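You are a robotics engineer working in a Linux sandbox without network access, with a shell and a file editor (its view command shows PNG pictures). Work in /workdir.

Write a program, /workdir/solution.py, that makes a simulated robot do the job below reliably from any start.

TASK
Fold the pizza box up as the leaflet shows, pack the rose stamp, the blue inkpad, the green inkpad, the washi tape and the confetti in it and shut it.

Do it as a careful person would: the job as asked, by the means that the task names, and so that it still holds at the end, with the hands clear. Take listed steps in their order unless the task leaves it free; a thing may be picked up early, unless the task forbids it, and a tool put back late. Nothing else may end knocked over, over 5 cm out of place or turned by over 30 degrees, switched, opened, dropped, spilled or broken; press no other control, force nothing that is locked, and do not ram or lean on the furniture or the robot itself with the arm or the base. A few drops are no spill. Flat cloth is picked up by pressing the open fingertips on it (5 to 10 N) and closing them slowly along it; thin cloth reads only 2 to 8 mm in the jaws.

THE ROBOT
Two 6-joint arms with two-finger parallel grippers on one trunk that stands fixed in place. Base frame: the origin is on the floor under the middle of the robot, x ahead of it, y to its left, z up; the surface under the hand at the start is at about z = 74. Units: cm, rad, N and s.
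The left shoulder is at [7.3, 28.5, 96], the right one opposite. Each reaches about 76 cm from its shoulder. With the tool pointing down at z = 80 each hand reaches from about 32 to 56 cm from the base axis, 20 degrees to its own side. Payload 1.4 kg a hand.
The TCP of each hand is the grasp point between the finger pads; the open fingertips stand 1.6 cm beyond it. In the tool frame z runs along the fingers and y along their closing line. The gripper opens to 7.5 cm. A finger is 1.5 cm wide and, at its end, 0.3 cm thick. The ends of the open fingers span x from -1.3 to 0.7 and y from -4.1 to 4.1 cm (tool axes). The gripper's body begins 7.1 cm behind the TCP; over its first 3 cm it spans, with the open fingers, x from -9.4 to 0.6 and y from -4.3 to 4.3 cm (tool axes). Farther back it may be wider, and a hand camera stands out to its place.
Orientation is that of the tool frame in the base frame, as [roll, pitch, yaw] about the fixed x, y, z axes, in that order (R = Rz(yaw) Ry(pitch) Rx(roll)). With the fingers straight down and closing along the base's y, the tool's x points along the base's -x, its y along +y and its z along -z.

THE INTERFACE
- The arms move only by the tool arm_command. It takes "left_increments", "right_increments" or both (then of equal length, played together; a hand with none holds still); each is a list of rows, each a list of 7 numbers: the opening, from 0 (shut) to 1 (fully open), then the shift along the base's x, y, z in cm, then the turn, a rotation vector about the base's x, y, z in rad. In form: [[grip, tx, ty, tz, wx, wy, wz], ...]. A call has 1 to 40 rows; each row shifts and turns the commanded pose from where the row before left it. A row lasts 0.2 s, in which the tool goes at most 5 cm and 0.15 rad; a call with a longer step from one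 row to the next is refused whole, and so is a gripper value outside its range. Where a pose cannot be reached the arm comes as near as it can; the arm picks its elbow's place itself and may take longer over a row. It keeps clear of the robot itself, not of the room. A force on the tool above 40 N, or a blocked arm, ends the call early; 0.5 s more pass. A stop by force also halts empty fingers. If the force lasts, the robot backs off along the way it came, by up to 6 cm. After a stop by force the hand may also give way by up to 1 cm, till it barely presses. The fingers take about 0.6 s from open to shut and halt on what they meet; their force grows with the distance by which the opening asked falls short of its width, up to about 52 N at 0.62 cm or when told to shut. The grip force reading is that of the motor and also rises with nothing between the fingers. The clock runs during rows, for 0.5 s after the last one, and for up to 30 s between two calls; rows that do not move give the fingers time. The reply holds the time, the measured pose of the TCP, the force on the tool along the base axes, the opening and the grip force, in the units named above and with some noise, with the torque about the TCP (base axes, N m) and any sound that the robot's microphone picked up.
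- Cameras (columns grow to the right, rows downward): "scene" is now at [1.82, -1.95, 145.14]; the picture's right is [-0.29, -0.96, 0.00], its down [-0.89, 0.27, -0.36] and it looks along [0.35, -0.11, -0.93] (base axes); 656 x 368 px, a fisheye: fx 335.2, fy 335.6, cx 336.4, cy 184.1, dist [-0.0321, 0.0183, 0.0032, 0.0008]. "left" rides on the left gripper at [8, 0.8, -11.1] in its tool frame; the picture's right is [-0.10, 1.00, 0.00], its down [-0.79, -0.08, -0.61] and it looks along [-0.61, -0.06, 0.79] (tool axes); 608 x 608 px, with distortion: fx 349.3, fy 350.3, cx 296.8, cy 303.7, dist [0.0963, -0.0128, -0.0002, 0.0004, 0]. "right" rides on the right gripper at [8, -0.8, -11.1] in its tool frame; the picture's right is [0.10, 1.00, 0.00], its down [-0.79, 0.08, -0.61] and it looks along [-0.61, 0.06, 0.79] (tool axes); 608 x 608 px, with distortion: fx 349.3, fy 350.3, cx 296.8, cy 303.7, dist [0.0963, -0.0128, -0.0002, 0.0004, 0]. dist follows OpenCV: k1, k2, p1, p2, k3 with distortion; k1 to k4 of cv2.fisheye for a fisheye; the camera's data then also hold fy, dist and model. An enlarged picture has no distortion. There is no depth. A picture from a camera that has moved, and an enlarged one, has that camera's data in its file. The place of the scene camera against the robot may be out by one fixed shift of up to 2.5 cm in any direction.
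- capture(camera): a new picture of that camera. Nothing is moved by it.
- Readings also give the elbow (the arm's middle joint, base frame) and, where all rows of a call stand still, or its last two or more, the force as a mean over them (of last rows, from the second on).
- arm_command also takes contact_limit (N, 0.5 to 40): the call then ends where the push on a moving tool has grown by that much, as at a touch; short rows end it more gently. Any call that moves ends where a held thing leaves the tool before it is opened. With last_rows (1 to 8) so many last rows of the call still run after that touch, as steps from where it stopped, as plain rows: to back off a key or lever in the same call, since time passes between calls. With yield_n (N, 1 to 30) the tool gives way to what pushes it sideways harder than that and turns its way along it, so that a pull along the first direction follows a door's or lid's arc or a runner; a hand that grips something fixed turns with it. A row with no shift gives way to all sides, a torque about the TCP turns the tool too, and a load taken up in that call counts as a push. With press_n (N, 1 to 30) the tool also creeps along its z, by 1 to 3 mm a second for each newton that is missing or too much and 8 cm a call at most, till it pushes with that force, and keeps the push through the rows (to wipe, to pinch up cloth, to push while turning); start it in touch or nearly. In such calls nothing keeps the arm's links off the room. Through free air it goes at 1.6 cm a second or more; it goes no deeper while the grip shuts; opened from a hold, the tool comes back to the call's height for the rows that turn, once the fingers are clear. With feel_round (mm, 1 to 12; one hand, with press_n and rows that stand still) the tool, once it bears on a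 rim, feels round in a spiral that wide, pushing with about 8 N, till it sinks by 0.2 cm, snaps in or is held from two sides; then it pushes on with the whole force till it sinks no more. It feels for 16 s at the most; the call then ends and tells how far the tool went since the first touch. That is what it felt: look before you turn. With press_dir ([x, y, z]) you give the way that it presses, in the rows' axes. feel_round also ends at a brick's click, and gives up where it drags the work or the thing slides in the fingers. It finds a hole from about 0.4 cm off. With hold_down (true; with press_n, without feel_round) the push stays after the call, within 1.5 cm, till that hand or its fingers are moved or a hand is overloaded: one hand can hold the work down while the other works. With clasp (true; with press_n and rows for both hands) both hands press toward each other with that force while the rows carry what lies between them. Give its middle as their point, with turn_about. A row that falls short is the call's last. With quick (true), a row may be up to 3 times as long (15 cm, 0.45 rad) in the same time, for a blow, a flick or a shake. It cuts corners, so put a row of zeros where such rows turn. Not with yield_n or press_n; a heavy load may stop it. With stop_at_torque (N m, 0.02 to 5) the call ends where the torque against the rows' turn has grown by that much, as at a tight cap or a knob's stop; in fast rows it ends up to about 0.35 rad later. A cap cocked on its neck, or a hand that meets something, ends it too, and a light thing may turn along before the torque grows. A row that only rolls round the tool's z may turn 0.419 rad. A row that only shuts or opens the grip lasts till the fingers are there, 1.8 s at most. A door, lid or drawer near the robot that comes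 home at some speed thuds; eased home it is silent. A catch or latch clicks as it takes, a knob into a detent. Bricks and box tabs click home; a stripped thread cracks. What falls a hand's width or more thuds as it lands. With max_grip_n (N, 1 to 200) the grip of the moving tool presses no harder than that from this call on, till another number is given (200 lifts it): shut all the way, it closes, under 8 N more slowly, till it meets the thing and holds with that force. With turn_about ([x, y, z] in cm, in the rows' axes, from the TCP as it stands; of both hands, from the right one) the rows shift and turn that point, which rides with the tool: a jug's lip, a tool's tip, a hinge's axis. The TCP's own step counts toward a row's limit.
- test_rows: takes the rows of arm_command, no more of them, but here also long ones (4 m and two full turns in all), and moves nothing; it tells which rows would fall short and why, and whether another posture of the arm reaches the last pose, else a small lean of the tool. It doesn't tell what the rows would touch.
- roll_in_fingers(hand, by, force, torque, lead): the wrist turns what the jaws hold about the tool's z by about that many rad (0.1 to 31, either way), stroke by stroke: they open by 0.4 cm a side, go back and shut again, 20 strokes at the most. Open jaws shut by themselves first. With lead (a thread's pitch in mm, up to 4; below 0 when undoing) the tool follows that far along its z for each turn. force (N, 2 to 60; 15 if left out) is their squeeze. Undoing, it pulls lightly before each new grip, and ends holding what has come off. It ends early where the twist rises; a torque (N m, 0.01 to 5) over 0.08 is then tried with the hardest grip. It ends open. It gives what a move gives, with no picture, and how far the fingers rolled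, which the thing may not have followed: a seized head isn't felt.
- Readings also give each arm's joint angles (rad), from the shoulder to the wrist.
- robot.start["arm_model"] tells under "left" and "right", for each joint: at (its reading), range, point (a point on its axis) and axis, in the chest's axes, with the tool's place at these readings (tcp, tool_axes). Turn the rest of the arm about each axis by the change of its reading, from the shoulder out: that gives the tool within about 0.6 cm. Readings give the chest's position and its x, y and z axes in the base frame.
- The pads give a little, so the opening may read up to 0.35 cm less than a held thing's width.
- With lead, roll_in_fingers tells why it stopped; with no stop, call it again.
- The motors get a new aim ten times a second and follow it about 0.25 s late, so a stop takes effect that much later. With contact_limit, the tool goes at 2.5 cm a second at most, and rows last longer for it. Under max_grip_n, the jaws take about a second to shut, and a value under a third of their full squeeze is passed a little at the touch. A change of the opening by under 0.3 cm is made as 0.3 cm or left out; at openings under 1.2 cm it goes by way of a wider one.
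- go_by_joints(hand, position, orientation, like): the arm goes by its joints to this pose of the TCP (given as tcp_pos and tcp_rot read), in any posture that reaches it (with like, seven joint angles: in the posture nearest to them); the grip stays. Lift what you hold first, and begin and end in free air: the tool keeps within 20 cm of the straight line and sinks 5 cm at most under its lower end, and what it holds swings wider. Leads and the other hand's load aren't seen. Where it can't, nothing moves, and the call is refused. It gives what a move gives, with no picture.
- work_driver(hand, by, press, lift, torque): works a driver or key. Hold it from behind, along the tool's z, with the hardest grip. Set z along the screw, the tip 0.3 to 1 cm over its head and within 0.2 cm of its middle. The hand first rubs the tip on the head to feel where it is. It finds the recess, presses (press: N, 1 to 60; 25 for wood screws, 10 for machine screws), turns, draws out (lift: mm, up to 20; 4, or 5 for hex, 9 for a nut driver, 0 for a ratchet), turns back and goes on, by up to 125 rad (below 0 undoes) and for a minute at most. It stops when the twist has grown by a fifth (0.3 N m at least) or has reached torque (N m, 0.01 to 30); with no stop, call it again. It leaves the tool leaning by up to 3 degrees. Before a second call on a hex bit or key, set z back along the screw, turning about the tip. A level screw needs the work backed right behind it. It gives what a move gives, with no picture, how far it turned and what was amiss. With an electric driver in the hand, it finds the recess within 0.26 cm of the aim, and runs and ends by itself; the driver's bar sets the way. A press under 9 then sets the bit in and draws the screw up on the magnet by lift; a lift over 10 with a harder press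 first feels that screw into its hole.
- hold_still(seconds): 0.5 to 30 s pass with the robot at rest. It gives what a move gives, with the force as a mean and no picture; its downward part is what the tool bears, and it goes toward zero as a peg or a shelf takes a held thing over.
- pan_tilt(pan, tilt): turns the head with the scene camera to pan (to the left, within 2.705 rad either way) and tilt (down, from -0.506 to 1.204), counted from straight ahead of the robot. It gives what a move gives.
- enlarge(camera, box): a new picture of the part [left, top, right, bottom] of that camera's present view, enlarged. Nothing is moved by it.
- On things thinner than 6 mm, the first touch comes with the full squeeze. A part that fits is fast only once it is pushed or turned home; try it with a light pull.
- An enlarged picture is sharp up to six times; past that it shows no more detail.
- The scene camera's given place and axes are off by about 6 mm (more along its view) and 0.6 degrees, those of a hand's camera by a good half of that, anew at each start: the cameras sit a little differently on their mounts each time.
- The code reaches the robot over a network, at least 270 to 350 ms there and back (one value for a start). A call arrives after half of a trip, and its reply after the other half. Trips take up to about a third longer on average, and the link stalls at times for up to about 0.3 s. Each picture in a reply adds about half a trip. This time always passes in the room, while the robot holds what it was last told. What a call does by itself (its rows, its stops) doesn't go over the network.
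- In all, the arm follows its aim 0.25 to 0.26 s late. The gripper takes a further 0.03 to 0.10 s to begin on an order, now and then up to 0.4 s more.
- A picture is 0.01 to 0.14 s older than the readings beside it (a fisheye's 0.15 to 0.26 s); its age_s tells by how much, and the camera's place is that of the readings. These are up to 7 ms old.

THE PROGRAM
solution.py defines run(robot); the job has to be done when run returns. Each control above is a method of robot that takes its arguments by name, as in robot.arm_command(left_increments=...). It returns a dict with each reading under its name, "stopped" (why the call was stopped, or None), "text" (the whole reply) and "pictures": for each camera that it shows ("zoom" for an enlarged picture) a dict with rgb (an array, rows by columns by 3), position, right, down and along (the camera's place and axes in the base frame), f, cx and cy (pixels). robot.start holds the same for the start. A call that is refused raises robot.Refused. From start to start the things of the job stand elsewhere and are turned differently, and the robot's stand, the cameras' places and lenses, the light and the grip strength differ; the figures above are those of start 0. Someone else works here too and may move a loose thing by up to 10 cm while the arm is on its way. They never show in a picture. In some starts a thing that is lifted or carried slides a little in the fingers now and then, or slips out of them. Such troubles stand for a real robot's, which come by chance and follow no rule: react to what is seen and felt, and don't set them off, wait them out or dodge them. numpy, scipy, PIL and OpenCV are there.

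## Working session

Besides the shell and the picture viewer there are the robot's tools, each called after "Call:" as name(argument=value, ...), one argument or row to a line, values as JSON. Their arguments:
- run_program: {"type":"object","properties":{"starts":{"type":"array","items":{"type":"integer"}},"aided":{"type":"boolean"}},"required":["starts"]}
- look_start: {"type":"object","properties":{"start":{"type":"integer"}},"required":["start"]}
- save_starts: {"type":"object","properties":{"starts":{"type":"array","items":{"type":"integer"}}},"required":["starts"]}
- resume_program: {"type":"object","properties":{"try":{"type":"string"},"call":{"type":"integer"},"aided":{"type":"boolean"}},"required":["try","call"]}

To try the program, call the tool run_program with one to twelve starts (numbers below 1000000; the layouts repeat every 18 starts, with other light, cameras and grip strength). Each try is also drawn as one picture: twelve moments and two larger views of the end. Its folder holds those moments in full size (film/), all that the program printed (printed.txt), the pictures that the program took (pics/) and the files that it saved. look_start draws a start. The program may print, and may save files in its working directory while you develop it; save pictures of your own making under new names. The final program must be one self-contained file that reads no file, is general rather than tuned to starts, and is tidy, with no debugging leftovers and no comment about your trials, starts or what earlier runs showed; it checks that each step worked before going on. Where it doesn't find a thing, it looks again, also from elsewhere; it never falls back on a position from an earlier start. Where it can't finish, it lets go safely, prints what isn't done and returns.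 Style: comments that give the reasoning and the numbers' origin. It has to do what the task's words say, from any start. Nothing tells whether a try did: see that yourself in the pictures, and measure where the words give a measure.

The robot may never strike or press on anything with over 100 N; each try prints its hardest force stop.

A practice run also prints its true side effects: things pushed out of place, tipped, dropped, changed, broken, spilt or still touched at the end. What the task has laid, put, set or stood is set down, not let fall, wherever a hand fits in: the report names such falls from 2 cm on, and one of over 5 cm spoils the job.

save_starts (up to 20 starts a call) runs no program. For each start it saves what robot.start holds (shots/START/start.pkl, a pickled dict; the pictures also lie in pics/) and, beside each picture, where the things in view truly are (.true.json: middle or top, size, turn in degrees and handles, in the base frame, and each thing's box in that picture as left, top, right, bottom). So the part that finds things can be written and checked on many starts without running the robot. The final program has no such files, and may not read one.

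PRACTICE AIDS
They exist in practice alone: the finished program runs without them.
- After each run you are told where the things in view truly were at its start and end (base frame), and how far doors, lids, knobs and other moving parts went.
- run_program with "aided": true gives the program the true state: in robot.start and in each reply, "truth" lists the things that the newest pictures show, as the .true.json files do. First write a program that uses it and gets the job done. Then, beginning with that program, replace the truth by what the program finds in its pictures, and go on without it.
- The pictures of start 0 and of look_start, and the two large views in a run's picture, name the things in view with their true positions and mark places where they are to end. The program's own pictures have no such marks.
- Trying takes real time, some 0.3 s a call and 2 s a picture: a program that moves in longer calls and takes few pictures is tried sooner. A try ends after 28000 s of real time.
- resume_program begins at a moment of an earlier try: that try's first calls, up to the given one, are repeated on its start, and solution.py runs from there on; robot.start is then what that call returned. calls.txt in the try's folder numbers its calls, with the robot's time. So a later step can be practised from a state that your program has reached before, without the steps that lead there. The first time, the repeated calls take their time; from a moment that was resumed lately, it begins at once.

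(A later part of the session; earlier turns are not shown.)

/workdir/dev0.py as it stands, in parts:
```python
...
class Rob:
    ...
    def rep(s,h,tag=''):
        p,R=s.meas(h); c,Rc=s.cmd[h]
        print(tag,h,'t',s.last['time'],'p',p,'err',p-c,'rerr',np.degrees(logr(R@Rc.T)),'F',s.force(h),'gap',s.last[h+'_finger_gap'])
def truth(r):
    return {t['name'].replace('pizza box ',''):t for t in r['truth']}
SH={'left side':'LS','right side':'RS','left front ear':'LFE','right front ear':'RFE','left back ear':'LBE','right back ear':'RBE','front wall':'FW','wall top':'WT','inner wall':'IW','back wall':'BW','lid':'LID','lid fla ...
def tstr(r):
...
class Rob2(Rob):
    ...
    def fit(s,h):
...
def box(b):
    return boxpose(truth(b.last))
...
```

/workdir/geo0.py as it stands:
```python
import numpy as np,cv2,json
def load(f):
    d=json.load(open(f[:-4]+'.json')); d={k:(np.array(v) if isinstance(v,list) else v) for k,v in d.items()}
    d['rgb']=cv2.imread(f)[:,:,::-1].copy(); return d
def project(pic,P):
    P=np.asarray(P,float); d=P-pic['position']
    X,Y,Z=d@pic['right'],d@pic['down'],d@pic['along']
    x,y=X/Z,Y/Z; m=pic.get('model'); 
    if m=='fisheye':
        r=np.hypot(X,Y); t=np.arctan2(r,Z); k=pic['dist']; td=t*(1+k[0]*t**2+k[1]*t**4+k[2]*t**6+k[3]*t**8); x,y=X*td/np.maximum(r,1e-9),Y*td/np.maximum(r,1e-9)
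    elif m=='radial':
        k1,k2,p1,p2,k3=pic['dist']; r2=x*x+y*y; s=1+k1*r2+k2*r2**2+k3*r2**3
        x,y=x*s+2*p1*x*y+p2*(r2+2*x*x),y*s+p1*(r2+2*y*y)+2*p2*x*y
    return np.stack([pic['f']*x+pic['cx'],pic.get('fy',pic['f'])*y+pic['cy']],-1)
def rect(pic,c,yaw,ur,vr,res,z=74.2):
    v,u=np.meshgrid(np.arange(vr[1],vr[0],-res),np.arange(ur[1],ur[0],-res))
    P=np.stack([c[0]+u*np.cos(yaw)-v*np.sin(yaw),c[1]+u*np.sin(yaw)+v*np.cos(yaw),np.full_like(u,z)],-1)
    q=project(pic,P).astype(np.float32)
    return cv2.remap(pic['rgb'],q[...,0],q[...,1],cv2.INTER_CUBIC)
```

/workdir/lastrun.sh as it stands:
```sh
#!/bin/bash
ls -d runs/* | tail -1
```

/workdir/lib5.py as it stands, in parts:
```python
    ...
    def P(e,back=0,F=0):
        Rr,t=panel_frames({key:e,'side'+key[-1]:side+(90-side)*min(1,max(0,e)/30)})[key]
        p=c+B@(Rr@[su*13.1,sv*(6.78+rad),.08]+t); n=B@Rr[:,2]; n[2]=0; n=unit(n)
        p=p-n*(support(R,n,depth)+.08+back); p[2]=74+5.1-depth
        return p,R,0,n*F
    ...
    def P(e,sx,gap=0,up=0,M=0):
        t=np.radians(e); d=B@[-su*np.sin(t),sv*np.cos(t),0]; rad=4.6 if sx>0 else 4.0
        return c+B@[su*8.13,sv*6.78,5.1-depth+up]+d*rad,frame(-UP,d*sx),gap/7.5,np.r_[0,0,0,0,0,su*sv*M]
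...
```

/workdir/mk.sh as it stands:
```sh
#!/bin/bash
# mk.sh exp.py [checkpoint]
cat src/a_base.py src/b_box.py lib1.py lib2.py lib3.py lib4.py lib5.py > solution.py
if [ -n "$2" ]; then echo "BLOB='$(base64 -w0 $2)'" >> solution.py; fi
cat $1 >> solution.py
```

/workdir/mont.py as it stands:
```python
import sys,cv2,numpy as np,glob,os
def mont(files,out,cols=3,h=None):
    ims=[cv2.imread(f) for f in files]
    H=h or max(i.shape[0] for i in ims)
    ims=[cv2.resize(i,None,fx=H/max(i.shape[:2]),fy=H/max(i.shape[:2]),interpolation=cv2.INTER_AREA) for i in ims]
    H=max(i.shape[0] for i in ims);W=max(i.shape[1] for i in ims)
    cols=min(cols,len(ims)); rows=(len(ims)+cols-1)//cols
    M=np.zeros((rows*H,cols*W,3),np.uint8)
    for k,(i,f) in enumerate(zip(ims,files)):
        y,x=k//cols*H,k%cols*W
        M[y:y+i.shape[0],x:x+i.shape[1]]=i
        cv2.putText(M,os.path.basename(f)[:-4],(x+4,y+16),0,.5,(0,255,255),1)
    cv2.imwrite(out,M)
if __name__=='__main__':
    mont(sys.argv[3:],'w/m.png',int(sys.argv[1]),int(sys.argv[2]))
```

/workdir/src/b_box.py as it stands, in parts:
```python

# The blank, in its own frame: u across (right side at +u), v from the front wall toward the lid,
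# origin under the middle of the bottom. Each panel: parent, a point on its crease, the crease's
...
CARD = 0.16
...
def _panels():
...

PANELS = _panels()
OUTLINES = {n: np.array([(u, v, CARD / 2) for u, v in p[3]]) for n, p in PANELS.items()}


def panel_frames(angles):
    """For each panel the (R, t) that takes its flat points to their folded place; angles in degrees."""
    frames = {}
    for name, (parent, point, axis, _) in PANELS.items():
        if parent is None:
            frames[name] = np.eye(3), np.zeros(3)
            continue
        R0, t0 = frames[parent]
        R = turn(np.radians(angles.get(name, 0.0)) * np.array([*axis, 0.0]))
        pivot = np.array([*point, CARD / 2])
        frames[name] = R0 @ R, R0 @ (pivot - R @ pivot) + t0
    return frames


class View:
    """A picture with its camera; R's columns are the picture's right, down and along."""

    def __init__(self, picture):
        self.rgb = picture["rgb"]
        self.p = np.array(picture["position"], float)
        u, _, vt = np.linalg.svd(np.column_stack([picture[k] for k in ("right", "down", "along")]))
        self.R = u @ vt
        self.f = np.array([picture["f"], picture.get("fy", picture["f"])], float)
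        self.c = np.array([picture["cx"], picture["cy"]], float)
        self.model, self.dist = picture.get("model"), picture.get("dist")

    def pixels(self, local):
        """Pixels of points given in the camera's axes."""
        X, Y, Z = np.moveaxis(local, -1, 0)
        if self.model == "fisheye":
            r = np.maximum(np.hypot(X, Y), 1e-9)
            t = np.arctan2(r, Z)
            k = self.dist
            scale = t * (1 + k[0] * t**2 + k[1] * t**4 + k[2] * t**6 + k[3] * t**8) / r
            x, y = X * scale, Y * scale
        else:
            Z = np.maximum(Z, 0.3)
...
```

View /workdir/w/m.png

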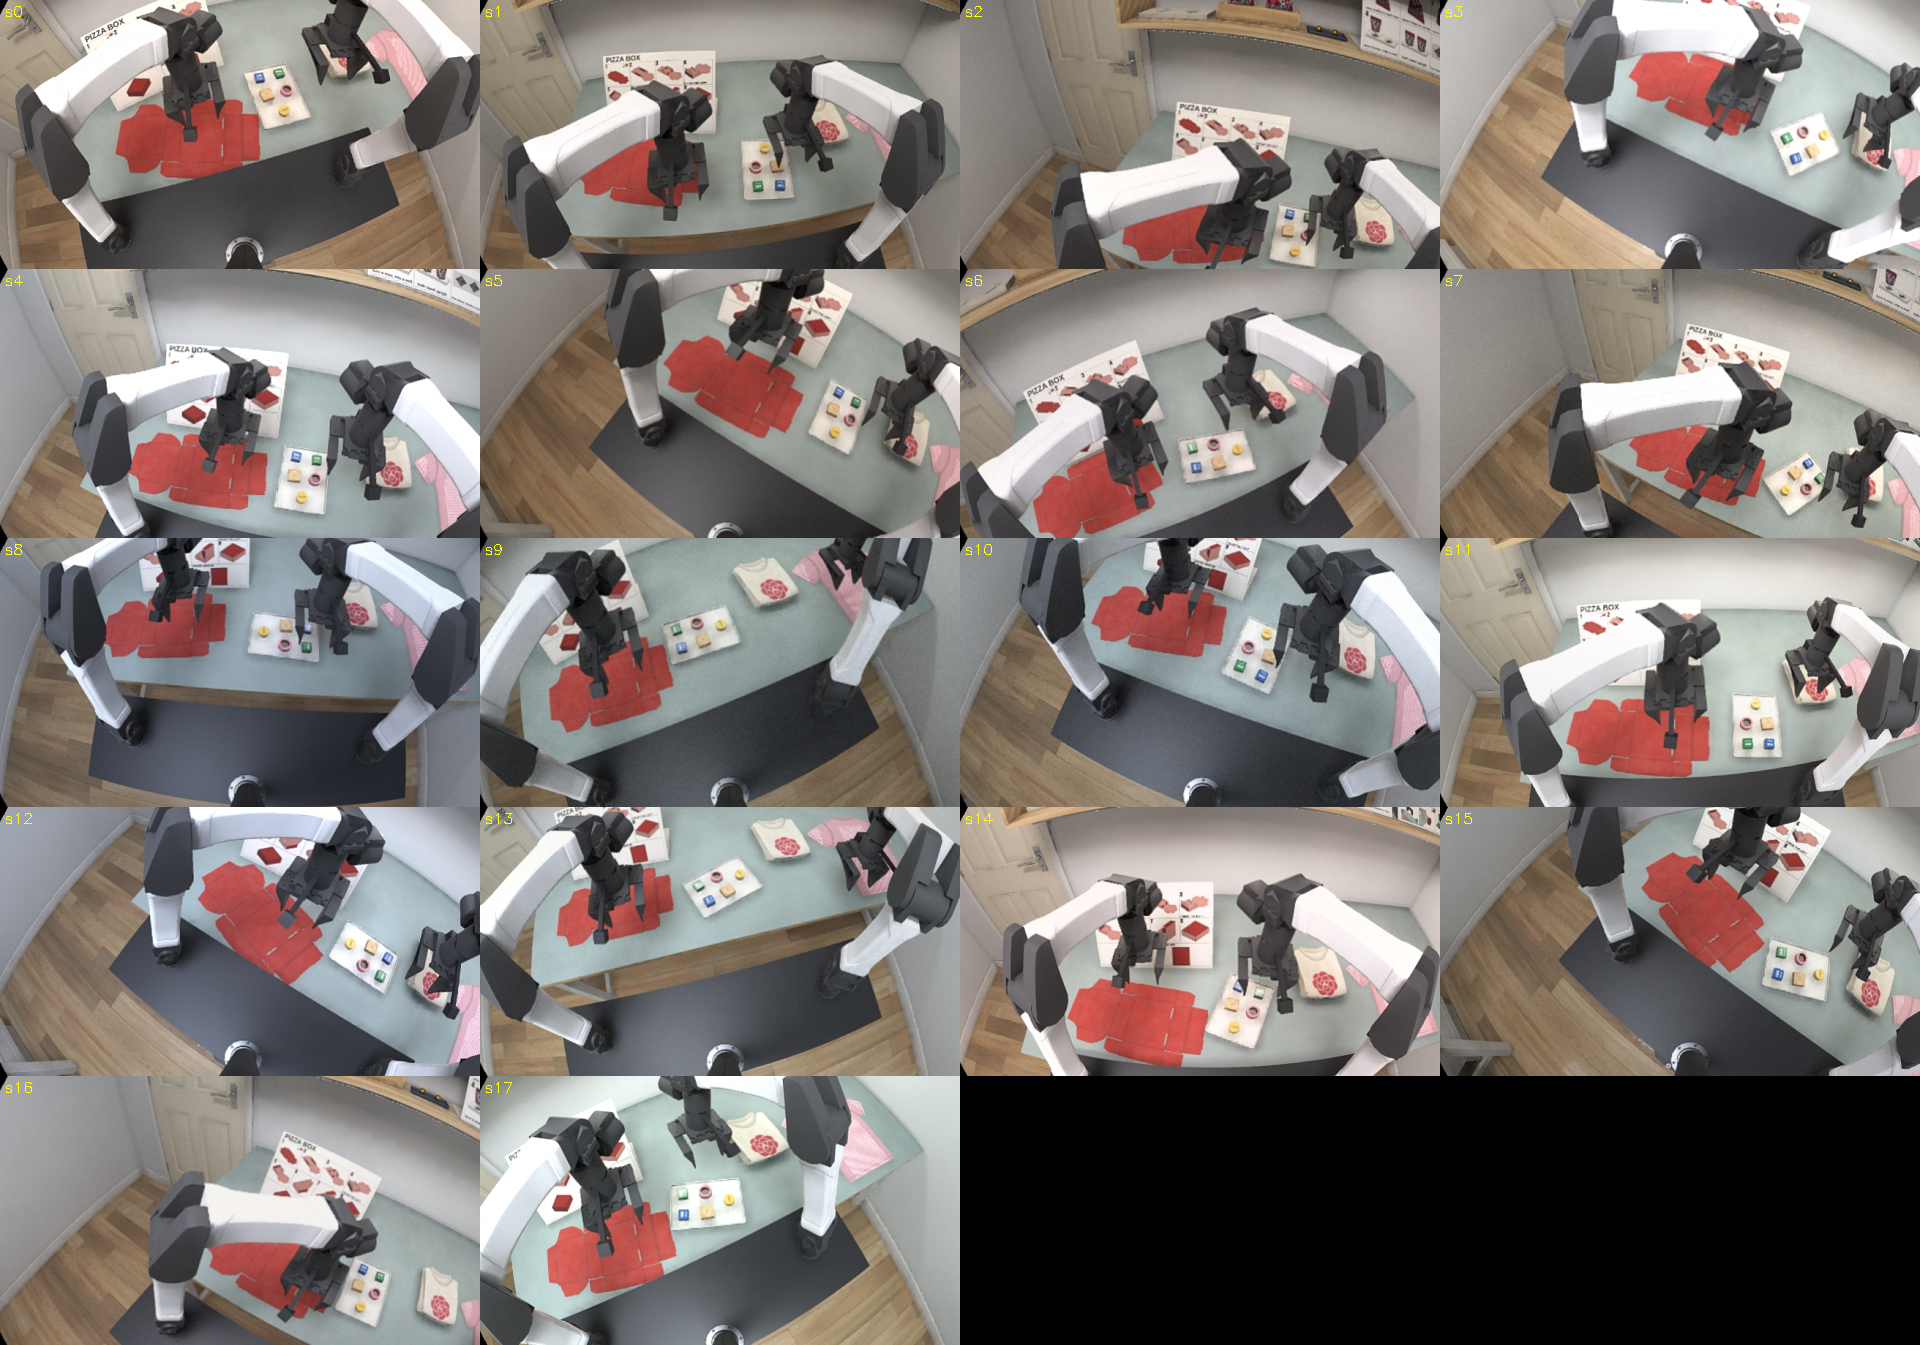

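```bash
cd /workdir; mkdir -p old; cp -r src old/src0; mv e[0-9]*.py an[0-9]*.py lib[0-9].py geo0.py mk.sh lastrun.sh old/; 
cat > src/a_base.py <<'E'
import math
from collections import namedtuple

import cv2
import numpy as np
from scipy import ndimage
from scipy.spatial import cKDTree
from scipy.spatial.transform import Rotation

UP = np.array([0.0, 0.0, 1.0])
HANDS = ("left", "right")
TABLE = 74.0
OPEN = 7.5  # the jaws' full opening
TIP = 1.6  # from the TCP to the fingers' ends


class Trouble(Exception):
    """A step did not go as planned; the caller backs off, looks and tries again."""


class GiveUp(Exception):
    """A step has used up its tries."""


# ---------------------------------------------------------------- geometry

def unit(v):
    v = np.asarray(v, float)
    return v / np.maximum(np.linalg.norm(v, axis=-1, keepdims=True), 1e-12)


def cross(a, b):
    return np.array([a[1] * b[2] - a[2] * b[1], a[2] * b[0] - a[0] * b[2], a[0] * b[1] - a[1] * b[0]])


def dots(a, b):
    return (a * b).sum(-1)


def sin(degrees):
    return math.sin(math.radians(degrees))


def cos(degrees):
    return math.cos(math.radians(degrees))


def turn(vector):
    """Rotation matrix of a rotation vector."""
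    return cv2.Rodrigues(np.asarray(vector, float))[0]


def turn_of(matrix):
    """Rotation vector of a rotation matrix."""
    return Rotation.from_matrix(matrix).as_rotvec()


def angle_about(axis, a, b):
    """The angle (rad) about an axis that takes direction a to direction b."""
    return math.atan2(axis @ cross(a, b), a @ b - (axis @ a) * (axis @ b))


def axes(z, x):
    """Tool axes with the fingers along z and the camera side as near to x as can be."""
    z = unit(z)
    x = unit(np.asarray(x, float) - z * np.dot(x, z))
    return np.column_stack([x, cross(z, x), z])


def corners(xs, ys, zs):
    return np.array([(x, y, z) for x in xs for y in ys for z in zs], float)


def hand_parts(gap):
    """Convex parts of a hand in tool axes, from the fingers' ends: two fingers, housing, camera.

    The sizes are those of the robot's description; the fingers' taper (2.6 cm thick and 7.5 cm
    deep at their root, straight on the camera's side) is as the hand cameras show it."""
    parts = [np.vstack([corners((-1.3, 0.7), (s * gap / 2, s * (gap / 2 + 0.3)), (0,)),
                        corners((-6.8, 0.7), (s * gap / 2, s * (gap / 2 + 2.6)), (-7.9,))]) for s in (-1, 1)]
    half = max(4.6, gap / 2 + 2.6)
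    return parts + [corners((-9.4, 1.0), (-half, half), (-7.9, -12.0)), corners((1.0, 10.5), (-2.6, 2.6), (-11.0, -16.0))]


class Chain:
    """Kinematics of one arm, from robot.start["arm_model"], for the point between the fingers' ends."""

    # Link masses (kg) of a light arm of this size; they only shape the sag that Belief learns.
    MASS = np.array([0.15, 1.24, 0.85, 0.46, 0.35, 0.55])

    def __init__(self, start, hand):
        model = start["arm_model"][hand]
        used = [i for i, (low, high) in enumerate(model["range"]) if high > low]
        chest, chest_axes = np.array(start["chest position"], float), np.array(start["chest axes"], float)
        self.at = np.array(model["at"])[used]
        self.low, self.high = np.array(model["range"])[used].T
        self.points = np.array(model["point"])[used] @ chest_axes + chest
        self.dirs = unit(np.array(model["axis"])[used] @ chest_axes)
        u, _, vt = np.linalg.svd((np.array(model["tool_axes"]) @ chest_axes).T)
        self.tool = u @ vt
        self.tip = np.array(model["tcp"]) @ chest_axes + chest + TIP * self.tool[:, 2]
        p, a = self.points, self.dirs
        self.wrist = p[5] + a[5] * ((p[4] - p[5]) @ a[5])  # where the last two axes meet
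        self.upper, self.fore = p[2] - p[1], p[3] - p[2]
        self.bend = angle_about(a[2], self.upper, self.fore)
        self.handed = np.sign(a[4] @ cross(a[3], a[5]))
        self.low[2] = self.at[2] - self.bend + 0.15  # short of the stretched elbow, which is singular

    def forward(self, q):
        """The tip, the tool axes, and each joint's point and axis at the joint angles q."""
        R, t = np.eye(3), np.zeros(3)
        points, dirs = np.empty((6, 3)), np.empty((6, 3))
        for i in range(6):
            points[i], dirs[i] = R @ self.points[i] + t, R @ self.dirs[i]
            step = turn(dirs[i] * (q[i] - self.at[i]))
            R, t = step @ R, step @ (t - points[i]) + points[i]
        return R @ self.tip + t, R @ self.tool, points, dirs

    def inverse(self, tip, R):
        """Joint angles (elbow up) for a pose; they lie beyond the ranges where it can't be reached.

        The wrist lies in the plane of the three pitch joints, which fixes the first joint; the
        tool's axis then fixes the wrist's joints, and the law of cosines the elbow."""
        p, a = self.points, self.dirs
        change = R @ self.tool.T
        wrist = tip + change @ (self.wrist - self.tip)
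        swing = angle_about(a[0], self.wrist - p[0], wrist - p[0])
        back = turn(-swing * a[0])
        wrist, change = p[0] + back @ (wrist - p[0]), back @ change
        roll_axis = change @ a[5]
        pitch = angle_about(a[3], a[4], self.handed * cross(a[3], roll_axis))
        pitched = turn(pitch * a[3])
        yaw = angle_about(a[4], a[5], pitched.T @ roll_axis)
        x = self.tool[:, 0]
        roll = angle_about(a[5], x, turn(-yaw * a[4]) @ pitched.T @ change @ x)
        span = wrist + pitched @ (p[3] - self.wrist) - p[1]
        upper, fore = self.upper @ self.upper, self.fore @ self.fore
        cosine = (span @ span - upper - fore) / (2 * math.sqrt(upper * fore))
        elbow = (math.acos(max(cosine, -1)) if cosine < 1 else 1 - cosine) - self.bend
        shoulder = angle_about(a[1], self.upper + turn(elbow * a[2]) @ self.fore, span)
        q = self.at + [swing, shoulder, elbow, pitch - shoulder - elbow, yaw, roll]
        middle = (self.low + self.high) / 2
        return middle + (q - middle + math.pi) % (2 * math.pi) - math.pi

    def room(self, q):
        """How far (rad) the nearest joint is from the end of its range; negative beyond it."""
        return float(np.minimum(q - self.low, self.high - q).min())

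    def weight(self, q):
        """The torque (N m) of the arm's own weight on each joint."""
        _, R, p, a = self.forward(q)
        middles = np.vstack([p[0], (p[1:5] + p[2:6]) / 2, p[5] + 3 * R[:, 2]])
        return np.array([a[i] @ cross(self.MASS[i:] @ (middles[i:] - p[i]), -0.0981 * UP) for i in range(6)])


E
python3 - <<'E'
s=open('/workdir/src/b_box.py').read()
i=s.index('PANELS = _panels()'); j=s.index('class View:')
head=s[:i]; view=s[j:]
head=head.replace('# The blank, in its own frame','# ---------------------------------------------------------------- the blank\n\n# The blank, in its own frame',1).lstrip('\n')
mid='''PANELS = _panels()
NAMES = list(PANELS)
INDEX = {name: k for k, name in enumerate(NAMES)}
OUTLINES = [np.array(PANELS[name][3], np.float32) for name in NAMES]


def _carried():
    """CARRIED[k, j]: panel k turns with the crease of panel j."""
    carried = np.zeros((len(NAMES), len(NAMES)))
    for k, name in enumerate(NAMES[1:], 1):
        carried[k] = carried[INDEX[PANELS[name][0]]]
        carried[k, k] = 1
    return carried


def _sides(outline):
    """Each side of an anticlockwise outline: its start, its run and its outward direction."""
    run = np.roll(outline, -1, 0) - outline
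    return outline, run, unit(run[:, ::-1] * (1, -1))


def _rim(step=0.5):
    """Points along all outlines: panel, place, outward direction, and whether the edge is a cut one."""
    rim = []
    for k, name in enumerate(NAMES):
        kin = [OUTLINES[INDEX[n]] for n in NAMES if PANELS[n][0] == name or n == PANELS[name][0]]
        for start, run, out in zip(*_sides(OUTLINES[k])):
            count = int(np.linalg.norm(run) / step)
            for point in start + run * (np.arange(count)[:, None] + 0.5) / max(count, 1):
                cut = all(cv2.pointPolygonTest(o, tuple(point + 0.1 * out), False) < 0 for o in kin)
                rim.append((k, [*point, CARD / 2], [*out, 0.0], cut))
    return [np.array(column) for column in zip(*rim)]


CARRIED = _carried()
HULLS = [_sides(cv2.convexHull(outline)[:, 0]) for outline in OUTLINES]
RIM_PANEL, RIM_POINT, RIM_OUT, RIM_CUT = _rim()
PIVOTS = np.array([[*(PANELS[name][1] or (0, 0)), CARD / 2] for name in NAMES])
CREASES = np.array([[*(PANELS[name][2] or (0, 0)), 0.0] for name in NAMES])


class Shape:
    """The blank at a place (x, y, yaw in rad) with its creases at given angles (degrees, as NAMES).

    R[k] and t[k] take the flat points of panel k to the base frame."""

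    def __init__(self, place, angles):
        self.R, self.t = np.empty((len(NAMES), 3, 3)), np.empty((len(NAMES), 3))
        self.R[0], self.t[0] = turn(place[2] * UP), (place[0], place[1], TABLE)
        for k, name in enumerate(NAMES[1:], 1):
            parent = INDEX[PANELS[name][0]]
            fold = turn(math.radians(angles[k]) * CREASES[k])
            self.R[k] = self.R[parent] @ fold
            self.t[k] = self.R[parent] @ (PIVOTS[k] - fold @ PIVOTS[k]) + self.t[parent]

    def outline(self, k):
        return np.c_[OUTLINES[k], np.full(len(OUTLINES[k]), CARD / 2)] @ self.R[k].T + self.t[k]

    def rim(self):
        """The rim's points, with their outward directions and their panels' normals."""
        R = self.R[RIM_PANEL]
        return (np.einsum("nij,nj->ni", R, RIM_POINT) + self.t[RIM_PANEL],
                np.einsum("nij,nj->ni", R, RIM_OUT), R[:, :, 2])

    def hits(self, eye, points):
        """For each line of sight and panel, how far behind the point it meets that panel (inf: nowhere)."""
        rays = points - eye
        length = np.linalg.norm(rays, axis=1)
        behind = np.full((len(points), len(NAMES)), np.inf)
        for k, (start, _, out) in enumerate(HULLS):
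            origin, local = (eye - self.t[k]) @ self.R[k], rays @ self.R[k]
            share = (CARD / 2 - origin[2]) / np.where(np.abs(local[:, 2]) < 1e-6, 1e-6, local[:, 2])
            spot = origin[:2] + share[:, None] * local[:, :2]
            inside = (share > 0) & (spot @ out.T <= dots(start, out)).all(1)
            behind[inside, k] = ((share - 1) * length)[inside]
        return behind


'''
open('/workdir/src/b_box.py','w').write(head+mid)
open('/workdir/old/view.txt','w').write(view)
E
cat > src/c_vision.py <<'E'
# ---------------------------------------------------------------- pictures

class View:
    """A picture with its camera; R's columns are the picture's right, down and along."""

    def __init__(self, picture):
        self.rgb = picture["rgb"]
        self.p = np.array(picture["position"], float)
        u, _, vt = np.linalg.svd(np.column_stack([picture[k] for k in ("right", "down", "along")]))
        self.R = u @ vt
        self.f = np.array([picture["f"], picture.get("fy", picture["f"])], float)
        self.c = np.array([picture["cx"], picture["cy"]], float)
        self.model, self.dist = picture.get("model"), picture.get("dist")
        self.size = np.array(self.rgb.shape[1::-1])
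        self.hidden = np.zeros(self.rgb.shape[:2], np.uint8)  # where the robot is in the way

    def project(self, points):
        X, Y, Z = np.moveaxis((np.asarray(points, float) - self.p) @ self.R, -1, 0)
        if self.model == "fisheye":
            r = np.maximum(np.hypot(X, Y), 1e-9)
            t = np.arctan2(r, Z)
            k = self.dist
            scale = t * (1 + k[0] * t**2 + k[1] * t**4 + k[2] * t**6 + k[3] * t**8) / r
            x, y = X * scale, Y * scale
        else:
            Z = np.maximum(Z, 0.3)
            x, y = X / Z, Y / Z
            if self.model == "radial":
                k1, k2, p1, p2, k3 = self.dist
                r2 = np.minimum(x * x + y * y, 2.0)  # the polynomial holds only within the picture
                s = 1 + k1 * r2 + k2 * r2**2 + k3 * r2**3
                x, y = (x * s + 2 * p1 * x * y + p2 * (r2 + 2 * x * x),
                        y * s + p1 * (r2 + 2 * y * y) + 2 * p2 * x * y)
        return np.stack([x, y], -1) * self.f + self.c

    def hide(self, points, margin):
        """Mark the convex part with these corners, and a margin in pixels, as hidden."""
        points = points[(points - self.p) @ self.R[:, 2] > 1.5]
        if len(points) > 2:
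            hull = cv2.convexHull(np.clip(self.project(points), -3000, 3000).astype(np.int32))
            cv2.fillPoly(self.hidden, [hull], 1)
            cv2.polylines(self.hidden, [hull], True, 1, 2 * margin)

    def shows(self, pixels):
        """Which of these pixels lie in the picture, and clear of the robot."""
        inside = ((pixels > 4) & (pixels < self.size - 5)).all(-1)
        x, y = np.moveaxis(np.clip(pixels, 0, self.size - 1).astype(int), -1, 0)
        return inside & (self.hidden[y, x] == 0)


def redness(rgb):
    """0.45 to 0.65 on the card in light or shade, under 0.15 on its cut edges and on all else nearby."""
    return (rgb[..., 0] - rgb[..., 1]) / (rgb[..., 0] + rgb[..., 1] + 12)


class Edges:
    """The steps in a picture that have red card on their redder side, filed by place and direction."""

    TURNED = 45.0  # a step turned by one rad is as unlike as one that lies this many pixels away
    KIND = 10.0  # and so much for card against card in place of card against something else

    def __init__(self, view):
        rgb = cv2.GaussianBlur(view.rgb.astype(np.float32), (0, 0), 1.1)
        excess = rgb[..., 0] - rgb[..., 1]
        gx, gy = (cv2.Sobel(excess, cv2.CV_32F, *order) for order in ((1, 0), (0, 1)))
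        y, x = np.nonzero(cv2.Canny(gx.astype(np.int16), gy.astype(np.int16), 20, 36, L2gradient=True))
        down = -unit(np.c_[gx[y, x], gy[y, x]])
        place = np.c_[x, y].astype(float)
        red = redness(rgb)
        inner, outer = (ndimage.map_coordinates(red, (place + s * down).T[::-1], order=1, mode="nearest")
                        for s in (-2.5, 2.5))
        keep = (inner > 0.27) & view.shows(place)
        self.place, self.down = place[keep], down[keep]
        contrast = np.clip(1.3 * (1 - outer[keep] / inner[keep]), 0, 1)
        self.tree = cKDTree(np.c_[self.place, self.TURNED * self.down, self.KIND * contrast])

    def match(self, pixels, normals, contrast):
        """For each expected step, the offset to the likest one seen and how unlike it is otherwise."""
        if len(self.place) == 0 or len(pixels) == 0:
            return np.zeros(len(pixels)), np.full(len(pixels), 1e3)
        far, k = self.tree.query(np.c_[pixels, self.TURNED * normals, self.KIND * contrast])
        either = np.flatnonzero(contrast == 0)  # between two faces of card either one may be the brighter
        far2, k2 = self.tree.query(np.c_[pixels, -self.TURNED * normals, contrast][either])
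        better = far2 < far[either]
        far[either[better]], k[either[better]] = far2[better], k2[better]
        offset = dots(self.place[k] - pixels, normals)
        return offset, np.sqrt(np.maximum(far**2 - offset**2, 0))


def expected_edges(shape, view):
    """The steps that a shape should show: panel, point, direction across (away from the red), contrast.

    A face's outline shows against the room, against its own pale cut edge, or by a change of
    shade against another panel. A cut edge's far border shows where card lies behind it."""
    point, out, normal = shape.rim()
    ray = unit(point - view.p)
    facing = -dots(normal, ray)
    strip = RIM_CUT & (-dots(out, ray) > 0.3)
    near = np.sign(facing)[:, None] * normal
    across = unit(np.cross(np.cross(normal, out), ray))
    across *= np.sign(dots(across, np.where(strip[:, None], -near, out)))[:, None]
    seen = view.shows(view.project(point)) & (ray @ view.R[:, 2] > 0.3)
    first, second = np.flatnonzero(seen & (strip | (np.abs(facing) > 0.12))), np.flatnonzero(seen & strip)
    both, sign = np.r_[first, second], np.r_[np.ones(len(first)), -np.ones(len(second))][:, None]
    point, across = point[both] + sign * near[both] * CARD / 2, sign * across[both]
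    panel, strip, rows = RIM_PANEL[both], strip[both], np.arange(len(both))

    inner, outer = shape.hits(view.p, point - 0.2 * across), shape.hits(view.p, point + 0.25 * across)
    outer[rows, panel] = np.inf
    inner_gap, outer_gap = inner.min(1), outer.min(1)
    red_inside = np.isfinite(inner_gap) & ((inner.argmin(1) == panel) | (strip & (inner_gap > -0.3)))
    other = shape.R[outer.argmin(1), :, 2]
    shaded = (outer_gap > -0.8) & ((np.abs(dots(other, normal[both])) < 0.8) | (outer_gap > 1.5))
    bare = np.isinf(outer_gap)
    keep = red_inside & (bare | np.where(strip, outer_gap > 0.6, shaded))
    contrast = np.where(bare, 1.0, np.where(strip, 0.7, 0.0))
    along = np.cross(normal, out)[both]
    return panel[keep], point[keep], across[keep], along[keep], contrast[keep]


Match = namedtuple("Match", "offset unlike weight slopes panel")


def match_shape(shape, view, edges):
    """Lay a shape over a picture. For each expected step: the offset to the one seen and its
    unlikeness (cm), a weight, and how the step moves with a shift and a turn (rad) of the whole
    and with each crease (degrees)."""
    panel, point, across, along, contrast = expected_edges(shape, view)
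    pixels = view.project(point)
    spread = np.stack([(view.project(point + 0.01 * e) - pixels) * 100 for e in np.eye(3)], -1)
    run, step = np.einsum("nij,nj->ni", spread, along), np.einsum("nij,nj->ni", spread, across)
    normals = unit(run[:, ::-1] * (1, -1))
    normals *= np.sign(dots(normals, step))[:, None]
    scale = np.maximum(dots(normals, step), 1e-3)  # pixels a cm
    offset, unlike = edges.match(pixels, normals, contrast)
    slope = np.einsum("ni,nij->nj", normals, spread) / scale[:, None]
    pivots = np.einsum("kij,kj->ki", shape.R, PIVOTS) + shape.t
    creases = np.einsum("kij,kj->ki", shape.R, CREASES)
    moment = np.cross(point, slope)
    by_crease = (moment @ creases.T + slope @ np.cross(pivots, creases).T) * CARRIED[panel] * math.pi / 180
    weight = np.minimum(np.linalg.norm(run, axis=1) / scale, 1) * np.where(contrast > 0, 1, 0.4)
    slopes = np.c_[slope, np.cross(point - shape.t[0], slope), by_crease]
    return Match(offset / scale, np.maximum(unlike - 9, 0) / scale, weight, slopes, panel)


E
cat > src/d_belief.py <<'E'
# ---------------------------------------------------------------- what is where

class Belief:
    """The box's place and angles, and the errors of the arms and cameras, as one Kalman filter.

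    The readings are degrees off, and differently so in each posture. But a picture of the box
    tells where the hand is against the box, which is what a fold needs. So each joint gets an
    error of five terms (constant, linear, square, sag, and one that holds only near the posture
    of the last picture), and each picture corrects these along with the box."""

    MIDDLE = np.array([0.0, 0.8, 1.3, 0.8, 1.57, 0.0])  # a usual working posture
    SAG = np.radians([0.03, 0.03, 0.03, 0.6, 0.6, 0.6])  # rad a N m
    LOCAL = np.radians([0.25, 0.2, 0.3, 0.4, 0.4, 0.4])
    PLACE, SCENE = np.arange(3), np.arange(3, 9)
    JOINTS = {"left": np.arange(9, 39).reshape(6, 5), "right": np.arange(45, 75).reshape(6, 5)}
    MOUNT = {"left": np.arange(39, 45), "right": np.arange(75, 81)}

    def __init__(self, chains):
        self.chains = chains
        self.x = np.zeros(81)
        spread = np.zeros(81)
        spread[self.SCENE] = [1.5] * 3 + [0.012] * 3  # the stated errors of the cameras
        for hand in HANDS:
            spread[self.JOINTS[hand]] = np.c_[np.full(6, 0.04), np.full(6, 0.02), np.full(6, 0.005), self.SAG, self.LOCAL]
            spread[self.MOUNT[hand]] = [0.3] * 3 + [0.007] * 3
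            self.x[self.JOINTS[hand][:, 3]] = self.SAG
        self.P = np.diag(spread**2)
        self.last_posture = {hand: self.MIDDLE for hand in HANDS}
        self.angles, self.doubt = np.zeros(len(NAMES)), np.full(len(NAMES), 0.3)

    @property
    def place(self):
        return self.x[self.PLACE]

    def shape(self):
        return Shape(self.place, self.angles)

    def angle(self, name):
        return self.angles[INDEX[name]]

    def expect(self, name, angle, doubt):
        self.angles[INDEX[name]], self.doubt[INDEX[name]] = angle, doubt

    def loosen(self, shift, degrees):
        """The box may have slid and turned by about so much."""
        self.P[self.PLACE, self.PLACE] += np.array([shift, shift, math.radians(degrees)]) ** 2

    def terms(self, hand, q):
        off = q - self.MIDDLE
        near = math.exp(-np.sum((q - self.last_posture[hand]) ** 2 * (4, 4, 2, 0.5, 0.5, 0.1)))
        return np.c_[np.ones(6), off, off**2, self.chains[hand].weight(q), np.full(6, near)]

    def joint_error(self, hand, q):
        return dots(self.terms(hand, q), self.x[self.JOINTS[hand]])

    def arm(self, hand, q):
        """Chain.forward for where the arm truly is when it reads q."""
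        return self.chains[hand].forward(q + self.joint_error(hand, q))

    def correct(self, H, miss, noise):
        gain = self.P @ H.T @ np.linalg.inv(H @ self.P @ H.T + noise)
        self.x += gain @ miss
        self.P -= gain @ H @ self.P

    def camera(self, view, camera, postures):
        """Put a view's camera where it is believed to be and mark what the robot hides in it.

        Returns a function that places the camera for any state, and the matrix by which errors
        of the state show as a shift and turn of the box in this picture."""
        middle = np.array([*self.place[:2], TABLE])
        H = np.zeros((6, len(self.x)))
        H[[0, 1, 5], self.PLACE] = 1
        if camera == "scene":
            mount, p0, R0, frame = self.SCENE, view.p, view.R, np.eye(3)

            def put(x):
                view.p, view.R = p0 + x[mount[:3]], turn(x[mount[3:]]) @ R0
        else:
            q, chain, joints, mount = postures[camera].q, self.chains[camera], self.JOINTS[camera], self.MOUNT[camera]
            near, local = self.terms(camera, q)[0, 4], joints[:, 4]
            self.x[local] *= near  # the local term fades as the posture changes
            self.P[local] *= near
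            self.P[:, local] *= near
            self.P[local, local] += (1.05 - near**2) * self.LOCAL**2
            self.last_posture[camera] = q
            terms = self.terms(camera, q)
            tip, frame, points, dirs = chain.forward(q)
            p0, R0 = frame.T @ (view.p - tip), frame.T @ view.R
            H[:, joints] = -np.vstack([np.cross(dirs, middle - points).T, dirs.T])[:, :, None] * terms

            def put(x):
                tip, R, _, _ = chain.forward(q + dots(terms, x[joints]))
                view.p, view.R = tip + R @ (p0 + x[mount[:3]]), R @ turn(x[mount[3:]]) @ R0
        put(self.x)
        H[:3, mount[:3]] = -frame
        H[:, mount[3:]] = -np.vstack([np.cross(frame.T, middle - view.p).T, frame])

        for hand, posture in postures.items():
            tip, R, points, _ = self.arm(hand, posture.q)
            parts = hand_parts(posture.gap)
            for part in parts[:3] if hand == camera else parts:
                view.hide(tip + part @ R.T, 6 if hand == camera else 12)
            if hand != camera:
                ball = corners(*[(-3.5, 3.5)] * 3)
                for a, b in zip(points[1:], [*points[2:], tip - 12 * R[:, 2] - 4.4 * R[:, 0]]):
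                    view.hide(np.vstack([a + ball, b + ball]), 4)
        return put, H

    def see(self, view, camera, postures):
        """Fit the box to a picture and take that in. False, with nothing changed, if it doesn't fit."""
        put, H = self.camera(view, camera, postures)
        edges = Edges(view)
        S = H @ self.P @ H.T
        spread = self.P @ H.T @ np.linalg.inv(S)  # the likeliest change of state for a shift and turn
        prior = np.diag(np.r_[np.zeros(6), self.doubt**-2])
        prior[:6, :6] = np.linalg.inv(S)

        def overlay(z):
            x = self.x + spread @ z[:6]
            put(x)
            return match_shape(Shape(x[self.PLACE], self.angles + z[6:]), view, edges)

        def settle(z, reaches):
            """Gauss-Newton steps in which edges farther off than the reach (cm) count less and less."""
            for reach in reaches:
                m = overlay(z)
                # Neighbouring points share their errors, so each counts as if good to 2 mm only.
                w = m.weight / (1 + (m.offset**2 + m.unlike**2) / reach**2) ** 2 / max(0.2, reach) ** 2
                told = m.slopes.T @ (w[:, None] * m.slopes)
                z = z + np.linalg.solve(told + prior, m.slopes.T @ (w * m.offset) - prior @ z)
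            m = overlay(z)
            found = np.exp(-(m.offset**2 + m.unlike**2) / 0.17**2)
            return m.weight @ (found - 0.35) - z @ prior @ z / 2, z, told, m.weight @ found, m.weight.sum()

        def best_of(fits):
            return max(fits, key=lambda fit: fit[0])

        coarse, fine = (1.5, 1.0, 0.7, 0.5, 0.35), (0.3, 0.2, 0.15, 0.12)
        zero = np.zeros(len(prior))
        best = best_of([settle(zero, coarse + fine), settle(zero, (0.5,) + fine)])
        for k in np.argsort(-self.doubt)[:np.sum(self.doubt > 4.5)]:
            # A crease that may be far from its expected angle is tried at many, 8 degrees apart.
            count = int(2.5 * self.doubt[k] / 8)
            starts = np.tile(best[1], (2 * count + 1, 1))
            starts[:, 6 + k] = 8 * np.arange(-count, count + 1)
            other = best_of([settle(z, (0.5, 0.3)) for z in starts if -6 < self.angles[k] + z[6 + k] < 185])
            best = best_of([best, settle(other[1], fine)])
        _, z, told, found, expected = best
        self.fit = found, expected
        if found < 15 or found < 0.55 * expected:
            put(self.x)
            return False
        after = np.linalg.inv(told + prior)
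        self.x += spread @ z[:6]
        self.P -= spread @ (S - after[:6, :6]) @ spread.T
        self.angles = self.angles + z[6:]
        self.doubt = np.sqrt(np.diag(after)[6:])
        put(self.x)
        return True


E
cat > devlib.py <<'E'
import pickle,time,sys,glob
np.set_printoptions(precision=2,suppress=True,linewidth=200)
TN={'left side':'sideL','right side':'sideR','left front ear':'earFL','right front ear':'earFR','left back ear':'earBL','right back ear':'earBR','front wall':'front','wall top':'top','inner wall':'inner','back wall':'back','lid':'lid','lid flap':'flap','left lid wing':'wingL','right lid wing':'wingR'}
def truth(r): return {t['name'].replace('pizza box ',''):t for t in r.get('truth',[])}
def tangles(r): return {TN[n]:t['now'] for n,t in truth(r).items() if n in TN}
def tplace(r):
    b=truth(r).get('pizza box'); return None if b is None else np.array([*b['centre'][:2],np.radians(b['yaw'])])
def overlay(view,shape,edges=True):
    im=np.ascontiguousarray(view.rgb[:,:,::-1]).copy(); im[view.hidden>0]//=2
    e=Edges(view)
    if edges: im[e.place[:,1].astype(int),e.place[:,0].astype(int)]=(255,120,0)
    panel,point,across,along,contrast=expected_edges(shape,view)
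    for q,c in zip(view.project(point),contrast): cv2.circle(im,tuple((q*16).astype(int).tolist()),26,(0,255,0) if c==1 else (0,255,255) if c>0 else (255,255,255),-1,cv2.LINE_AA,4)
    return im
def sheet(ims,cols=3,size=608,out='w/m.png'):
    ims=[cv2.resize(i,None,fx=size/max(i.shape[:2]),fy=size/max(i.shape[:2]),interpolation=cv2.INTER_AREA) for i in ims]
    H=max(i.shape[0] for i in ims);W=max(i.shape[1] for i in ims); cols=min(cols,len(ims)); M=np.zeros((-(-len(ims)//cols)*H,cols*W,3),np.uint8)
    for k,i in enumerate(ims): M[k//cols*H:k//cols*H+i.shape[0],k%cols*W:k%cols*W+i.shape[1]]=i
    cv2.imwrite(out,M)
def label(im,t): cv2.putText(im,t,(4,im.shape[0]-8),0,.6,(0,255,255),2); return im
E
cat > lib.py <<'E'
import glob as _g
for _f in sorted(_g.glob('/workdir/src/*.py'))+['/workdir/devlib.py']: exec(compile(open(_f).read(),_f,'exec'))
E
cat > t1.py <<'E'
from lib import *
Posture=namedtuple('Posture','q gap')
start,log=pickle.load(open('runs/008_start16/log.pkl','rb'))
ch={h:Chain(start,h) for h in HANDS}
rng=np.random.default_rng(0)
for h in HANDS:
    c=ch[h]; E=[]; t0=time.time()
    for i in range(300):
        q=rng.uniform([-1,-.3,.5,-1.4,.4,-2],[1,1.6,2.4,1.4,2.7,2]); p,R,_,_=c.forward(q); q2=c.inverse(p,R); p2,R2,_,_=c.forward(q2); E.append((np.abs(q-q2).max(),np.linalg.norm(p-p2)))
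    print(np.percentile(E,[50,90,100],axis=0)*1e3,(time.time()-t0)/300,c.low)
def post(rep):
    o={}
    for h in HANDS:
        R=Rotation.from_euler('xyz',rep[h+'_tcp_rot']).as_matrix(); o[h]=Posture(ch[h].inverse(np.array(rep[h+'_tcp_pos'])+1.6*R[:,2],R),rep[h+'_finger_gap'])
    return o
B=Belief(ch); B.x[:3]=[42.8,14.5,0]; B.loosen(.3,.5); ims=[]; res=[]
for run in sys.argv[1:]:
    start,log=pickle.load(open(f'runs/{run}_start16/log.pkl','rb'))
    for i,l in enumerate(log):
        if 'pic' not in l: continue
        A=tangles(l['rep']); pl=tplace(l['rep'])
        if run>'008':
            if pl is not None: B.x[:3]=pl+rng.normal(0,1,3)*[.5,.5,.03]
            B.loosen(.6,2.5)
            for n,a in A.items():
                big=abs(a-B.angle(n))>5; B.expect(n,a+rng.normal()*(8 if big else 1),12 if big else 2)
        v=View(l['pic']); t0=time.time(); ok=B.see(v,l['cam'],post(l['rep']))
        err={n:round(B.angle(n)-a,1) for n,a in A.items() if abs(B.angle(n)-a)>2.5}
        print(run,i,l['cam'],ok,np.round(B.fit),'%.2fs'%(time.time()-t0),None if pl is None else (B.place-pl)*[1,1,57.3],{n:(float(e),round(float(B.doubt[INDEX[n]]),1)) for n,e in err.items()})
        cv2.imwrite(f'w/o{run}_{i}.png',overlay(v,B.shape()))
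E
python3 t1.py 008 009 014 021 033 035
```

```text
[[   0.14    1.97]
 [   0.34    3.13]
 [3141.4     3.84]] 0.0002453080813090007 [-2.58 -1.54  0.39 -1.54  0.03 -2.06]
[[   0.2     4.03]
 [   0.45    7.01]
 [3143.17    8.74]] 0.00024513800938924155 [-2.58 -1.54  0.39 -1.54  0.03 -2.06]
008 3 left True [106. 113.] 0.06s [ 0.01 -0.03  0.06] {}
008 5 left True [75. 81.] 0.05s [ 0.04 -0.06  0.1 ] {}
008 7 left True [68. 74.] 0.06s [ 0.07 -0.01  0.  ] {}
008 9 left True [86. 96.] 0.06s [ 0.1   0.03 -0.08] {}
008 11 left True [78. 85.] 0.05s [ 0.13  0.03 -0.1 ] {}
008 13 left True [73. 77.] 0.05s [ 0.17  0.03 -0.14] {}
008 16 right True [132. 141.] 0.06s [ 0.2   0.04 -0.09] {}
008 18 right True [108. 113.] 0.05s [ 0.21  0.03 -0.05] {}
008 20 right True [125. 133.] 0.06s [0.24 0.04 0.02] {}
008 22 right True [117. 124.] 0.05s [0.27 0.03 0.07] {}
008 24 right True [65. 69.] 0.05s [0.26 0.03 0.07] {}
008 26 right True [120. 128.] 0.06s [0.27 0.04 0.07] {}
008 39 left True [26. 36.] 0.04s [-0.07  0.06  1.92] {}
008 48 left True [37. 47.] 0.05s [-0.07  0.06  1.93] {}
008 56 left True [54. 62.] 0.05s [-0.07  0.06  1.93] {}
008 65 left True [62. 69.] 0.05s [-0.06  0.06  1.91] {}
009 1 left True [81. 85.] 0.05s [0.19 0.31 0.28] {}
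009 5 left True [31. 33.] 0.04s [0.02 0.42 0.17] {}
009 7 left True [28. 29.] 0.04s [0.01 0.16 0.03] {}
009 18 left True [25. 25.] 0.04s [-0.24 -0.22  1.77] {}
009 23 left True [52. 55.] 0.05s [0.01 0.27 0.74] {}
009 27 left True [19. 26.] 0.04s [-0.15 -0.73  0.17] {}
009 29 left True [27. 29.] 0.04s [-0.23  0.14  0.64] {}
009 34 left True [27. 30.] 0.04s [-0.63  0.14  0.58] {}
014 2 left True [82. 87.] 0.05s [-0.05  0.33 -0.07] {}
014 12 left True [81. 85.] 0.04s [-0.15  0.32  0.16] {}
014 21 left True [69. 73.] 0.09s [-0.17  0.37  0.29] {}
014 30 left True [91. 95.] 0.12s [0.1  0.23 0.43] {}
014 38 left True [34. 43.] 0.08s [ 0.27 -0.92 -0.14] {'sideL': (-3.5, 8.4)}
014 42 left True [81. 87.] 0.10s [ 0.8   0.06 -0.76] {}
014 52 left True [82. 88.] 0.04s [ 0.82 -0.01 -0.63] {}
014 61 left True [75. 84.] 0.08s [ 0.08  0.12 -0.4 ] {'sideR': (-8.6, 4.1)}
014 70 left True [68. 85.] 0.09s [-0.42  0.03 -0.83] {'sideR': (-11.0, 3.9)}
014 79 left False [13. 33.] 0.09s [0.07 0.95 3.79] {}
014 86 left True [20. 27.] 0.09s [ 0.47  0.08 -0.01] {}
021 0 scene False [ 67. 134.] 0.28s [0.04 0.35 0.27] {'earFL': (7.1, 12.0), 'sideL': (16.8, 12.0), 'earBL': (-3.9, 12.0)}
021 5 right True [ 78. 119.] 0.22s [ 0.38 -0.24  0.19] {'inner': (2.8, 1.8), 'earFL': (3.3, 3.4)}
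021 9 right True [64. 95.] 0.06s [0.18 0.13 0.54] {}
021 11 right True [ 84. 109.] 0.14s [0.29 0.16 0.01] {}
021 13 right True [ 96. 126.] 0.06s [ 0.3   0.   -0.05] {}
021 16 right True [60. 82.] 0.05s [ 0.29 -0.03  0.1 ] {}
021 18 right True [81. 97.] 0.05s [ 0.17  0.04 -0.23] {}
021 20 right True [44. 58.] 0.05s [ 0.35  0.11 -0.42] {}
021 22 right True [36. 47.] 0.04s [0.17 0.16 0.03] {}
021 24 right True [38. 47.] 0.04s [ 0.29  0.13 -0.65] {}
021 26 right True [40. 49.] 0.04s [0.14 0.23 0.3 ] {}
021 33 scene True [215. 369.] 0.07s [ 0.77  0.21 -1.02] {}
033 0 scene True [132. 167.] 0.29s [ 0.72  0.2  -0.46] {'earBR': (12.7, 4.5), 'earFR': (-4.1, 2.5), 'sideL': (-12.5, 0.7)}
033 6 left True [ 92. 106.] 0.11s [ 0.42  0.14 -0.34] {}
033 14 left True [ 88. 114.] 0.09s [0.39 0.23 0.16] {}
033 26 left True [76. 81.] 0.10s [-0.    0.05 -0.12] {'earBL': (15.3, 12.0)}
033 39 left True [104. 141.] 0.29s [ 0.61 -0.04 -0.54] {}
033 48 scene True [132. 239.] 0.20s [ 0.69  0.14 -0.62] {}
033 53 right True [103. 122.] 0.12s [0.37 0.3  0.18] {}
033 62 right True [ 86. 119.] 0.13s [ 0.59  0.01 -0.29] {}
035 0 right False [34. 68.] 0.34s [ 0.75 -0.83 -1.02] {'top': (7.9, 12.0), 'inner': (-17.6, 12.0), 'front': (15.1, 12.0), 'earFR': (6.6, 12.0)}
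035 4 right True [38. 56.] 0.28s [-0.21 -0.59 -0.58] {'inner': (18.9, 12.0), 'front': (4.1, 1.4), 'top': (-4.1, 12.0), 'earFR': (-5.4, 12.0)}
035 6 right True [64. 87.] 0.17s [ 0.6  -0.51  0.91] {'inner': (-4.2, 2.8), 'front': (5.0, 1.1)}
035 8 right True [57. 75.] 0.16s [ 0.41 -0.36  0.49] {'inner': (-6.2, 12.0), 'front': (2.8, 1.2), 'top': (11.7, 11.9)}
035 10 right True [48. 60.] 0.16s [ 0.36 -0.01 -0.11] {'top': (-5.5, 11.9)}
035 12 right True [55. 69.] 0.10s [ 0.31 -0.12  0.42] {'top': (-5.7, 11.9)}
035 16 scene False [164. 314.] 0.16s [ 0.01 -0.23 -0.62] {}
```

```bash
cd /workdir; python3 mont.py 3 620 w/o014_70.png w/o033_39.png w/o035_0.png w/o035_4.png w/o033_0.png w/o035_16.png
```

```text
(no output)
```

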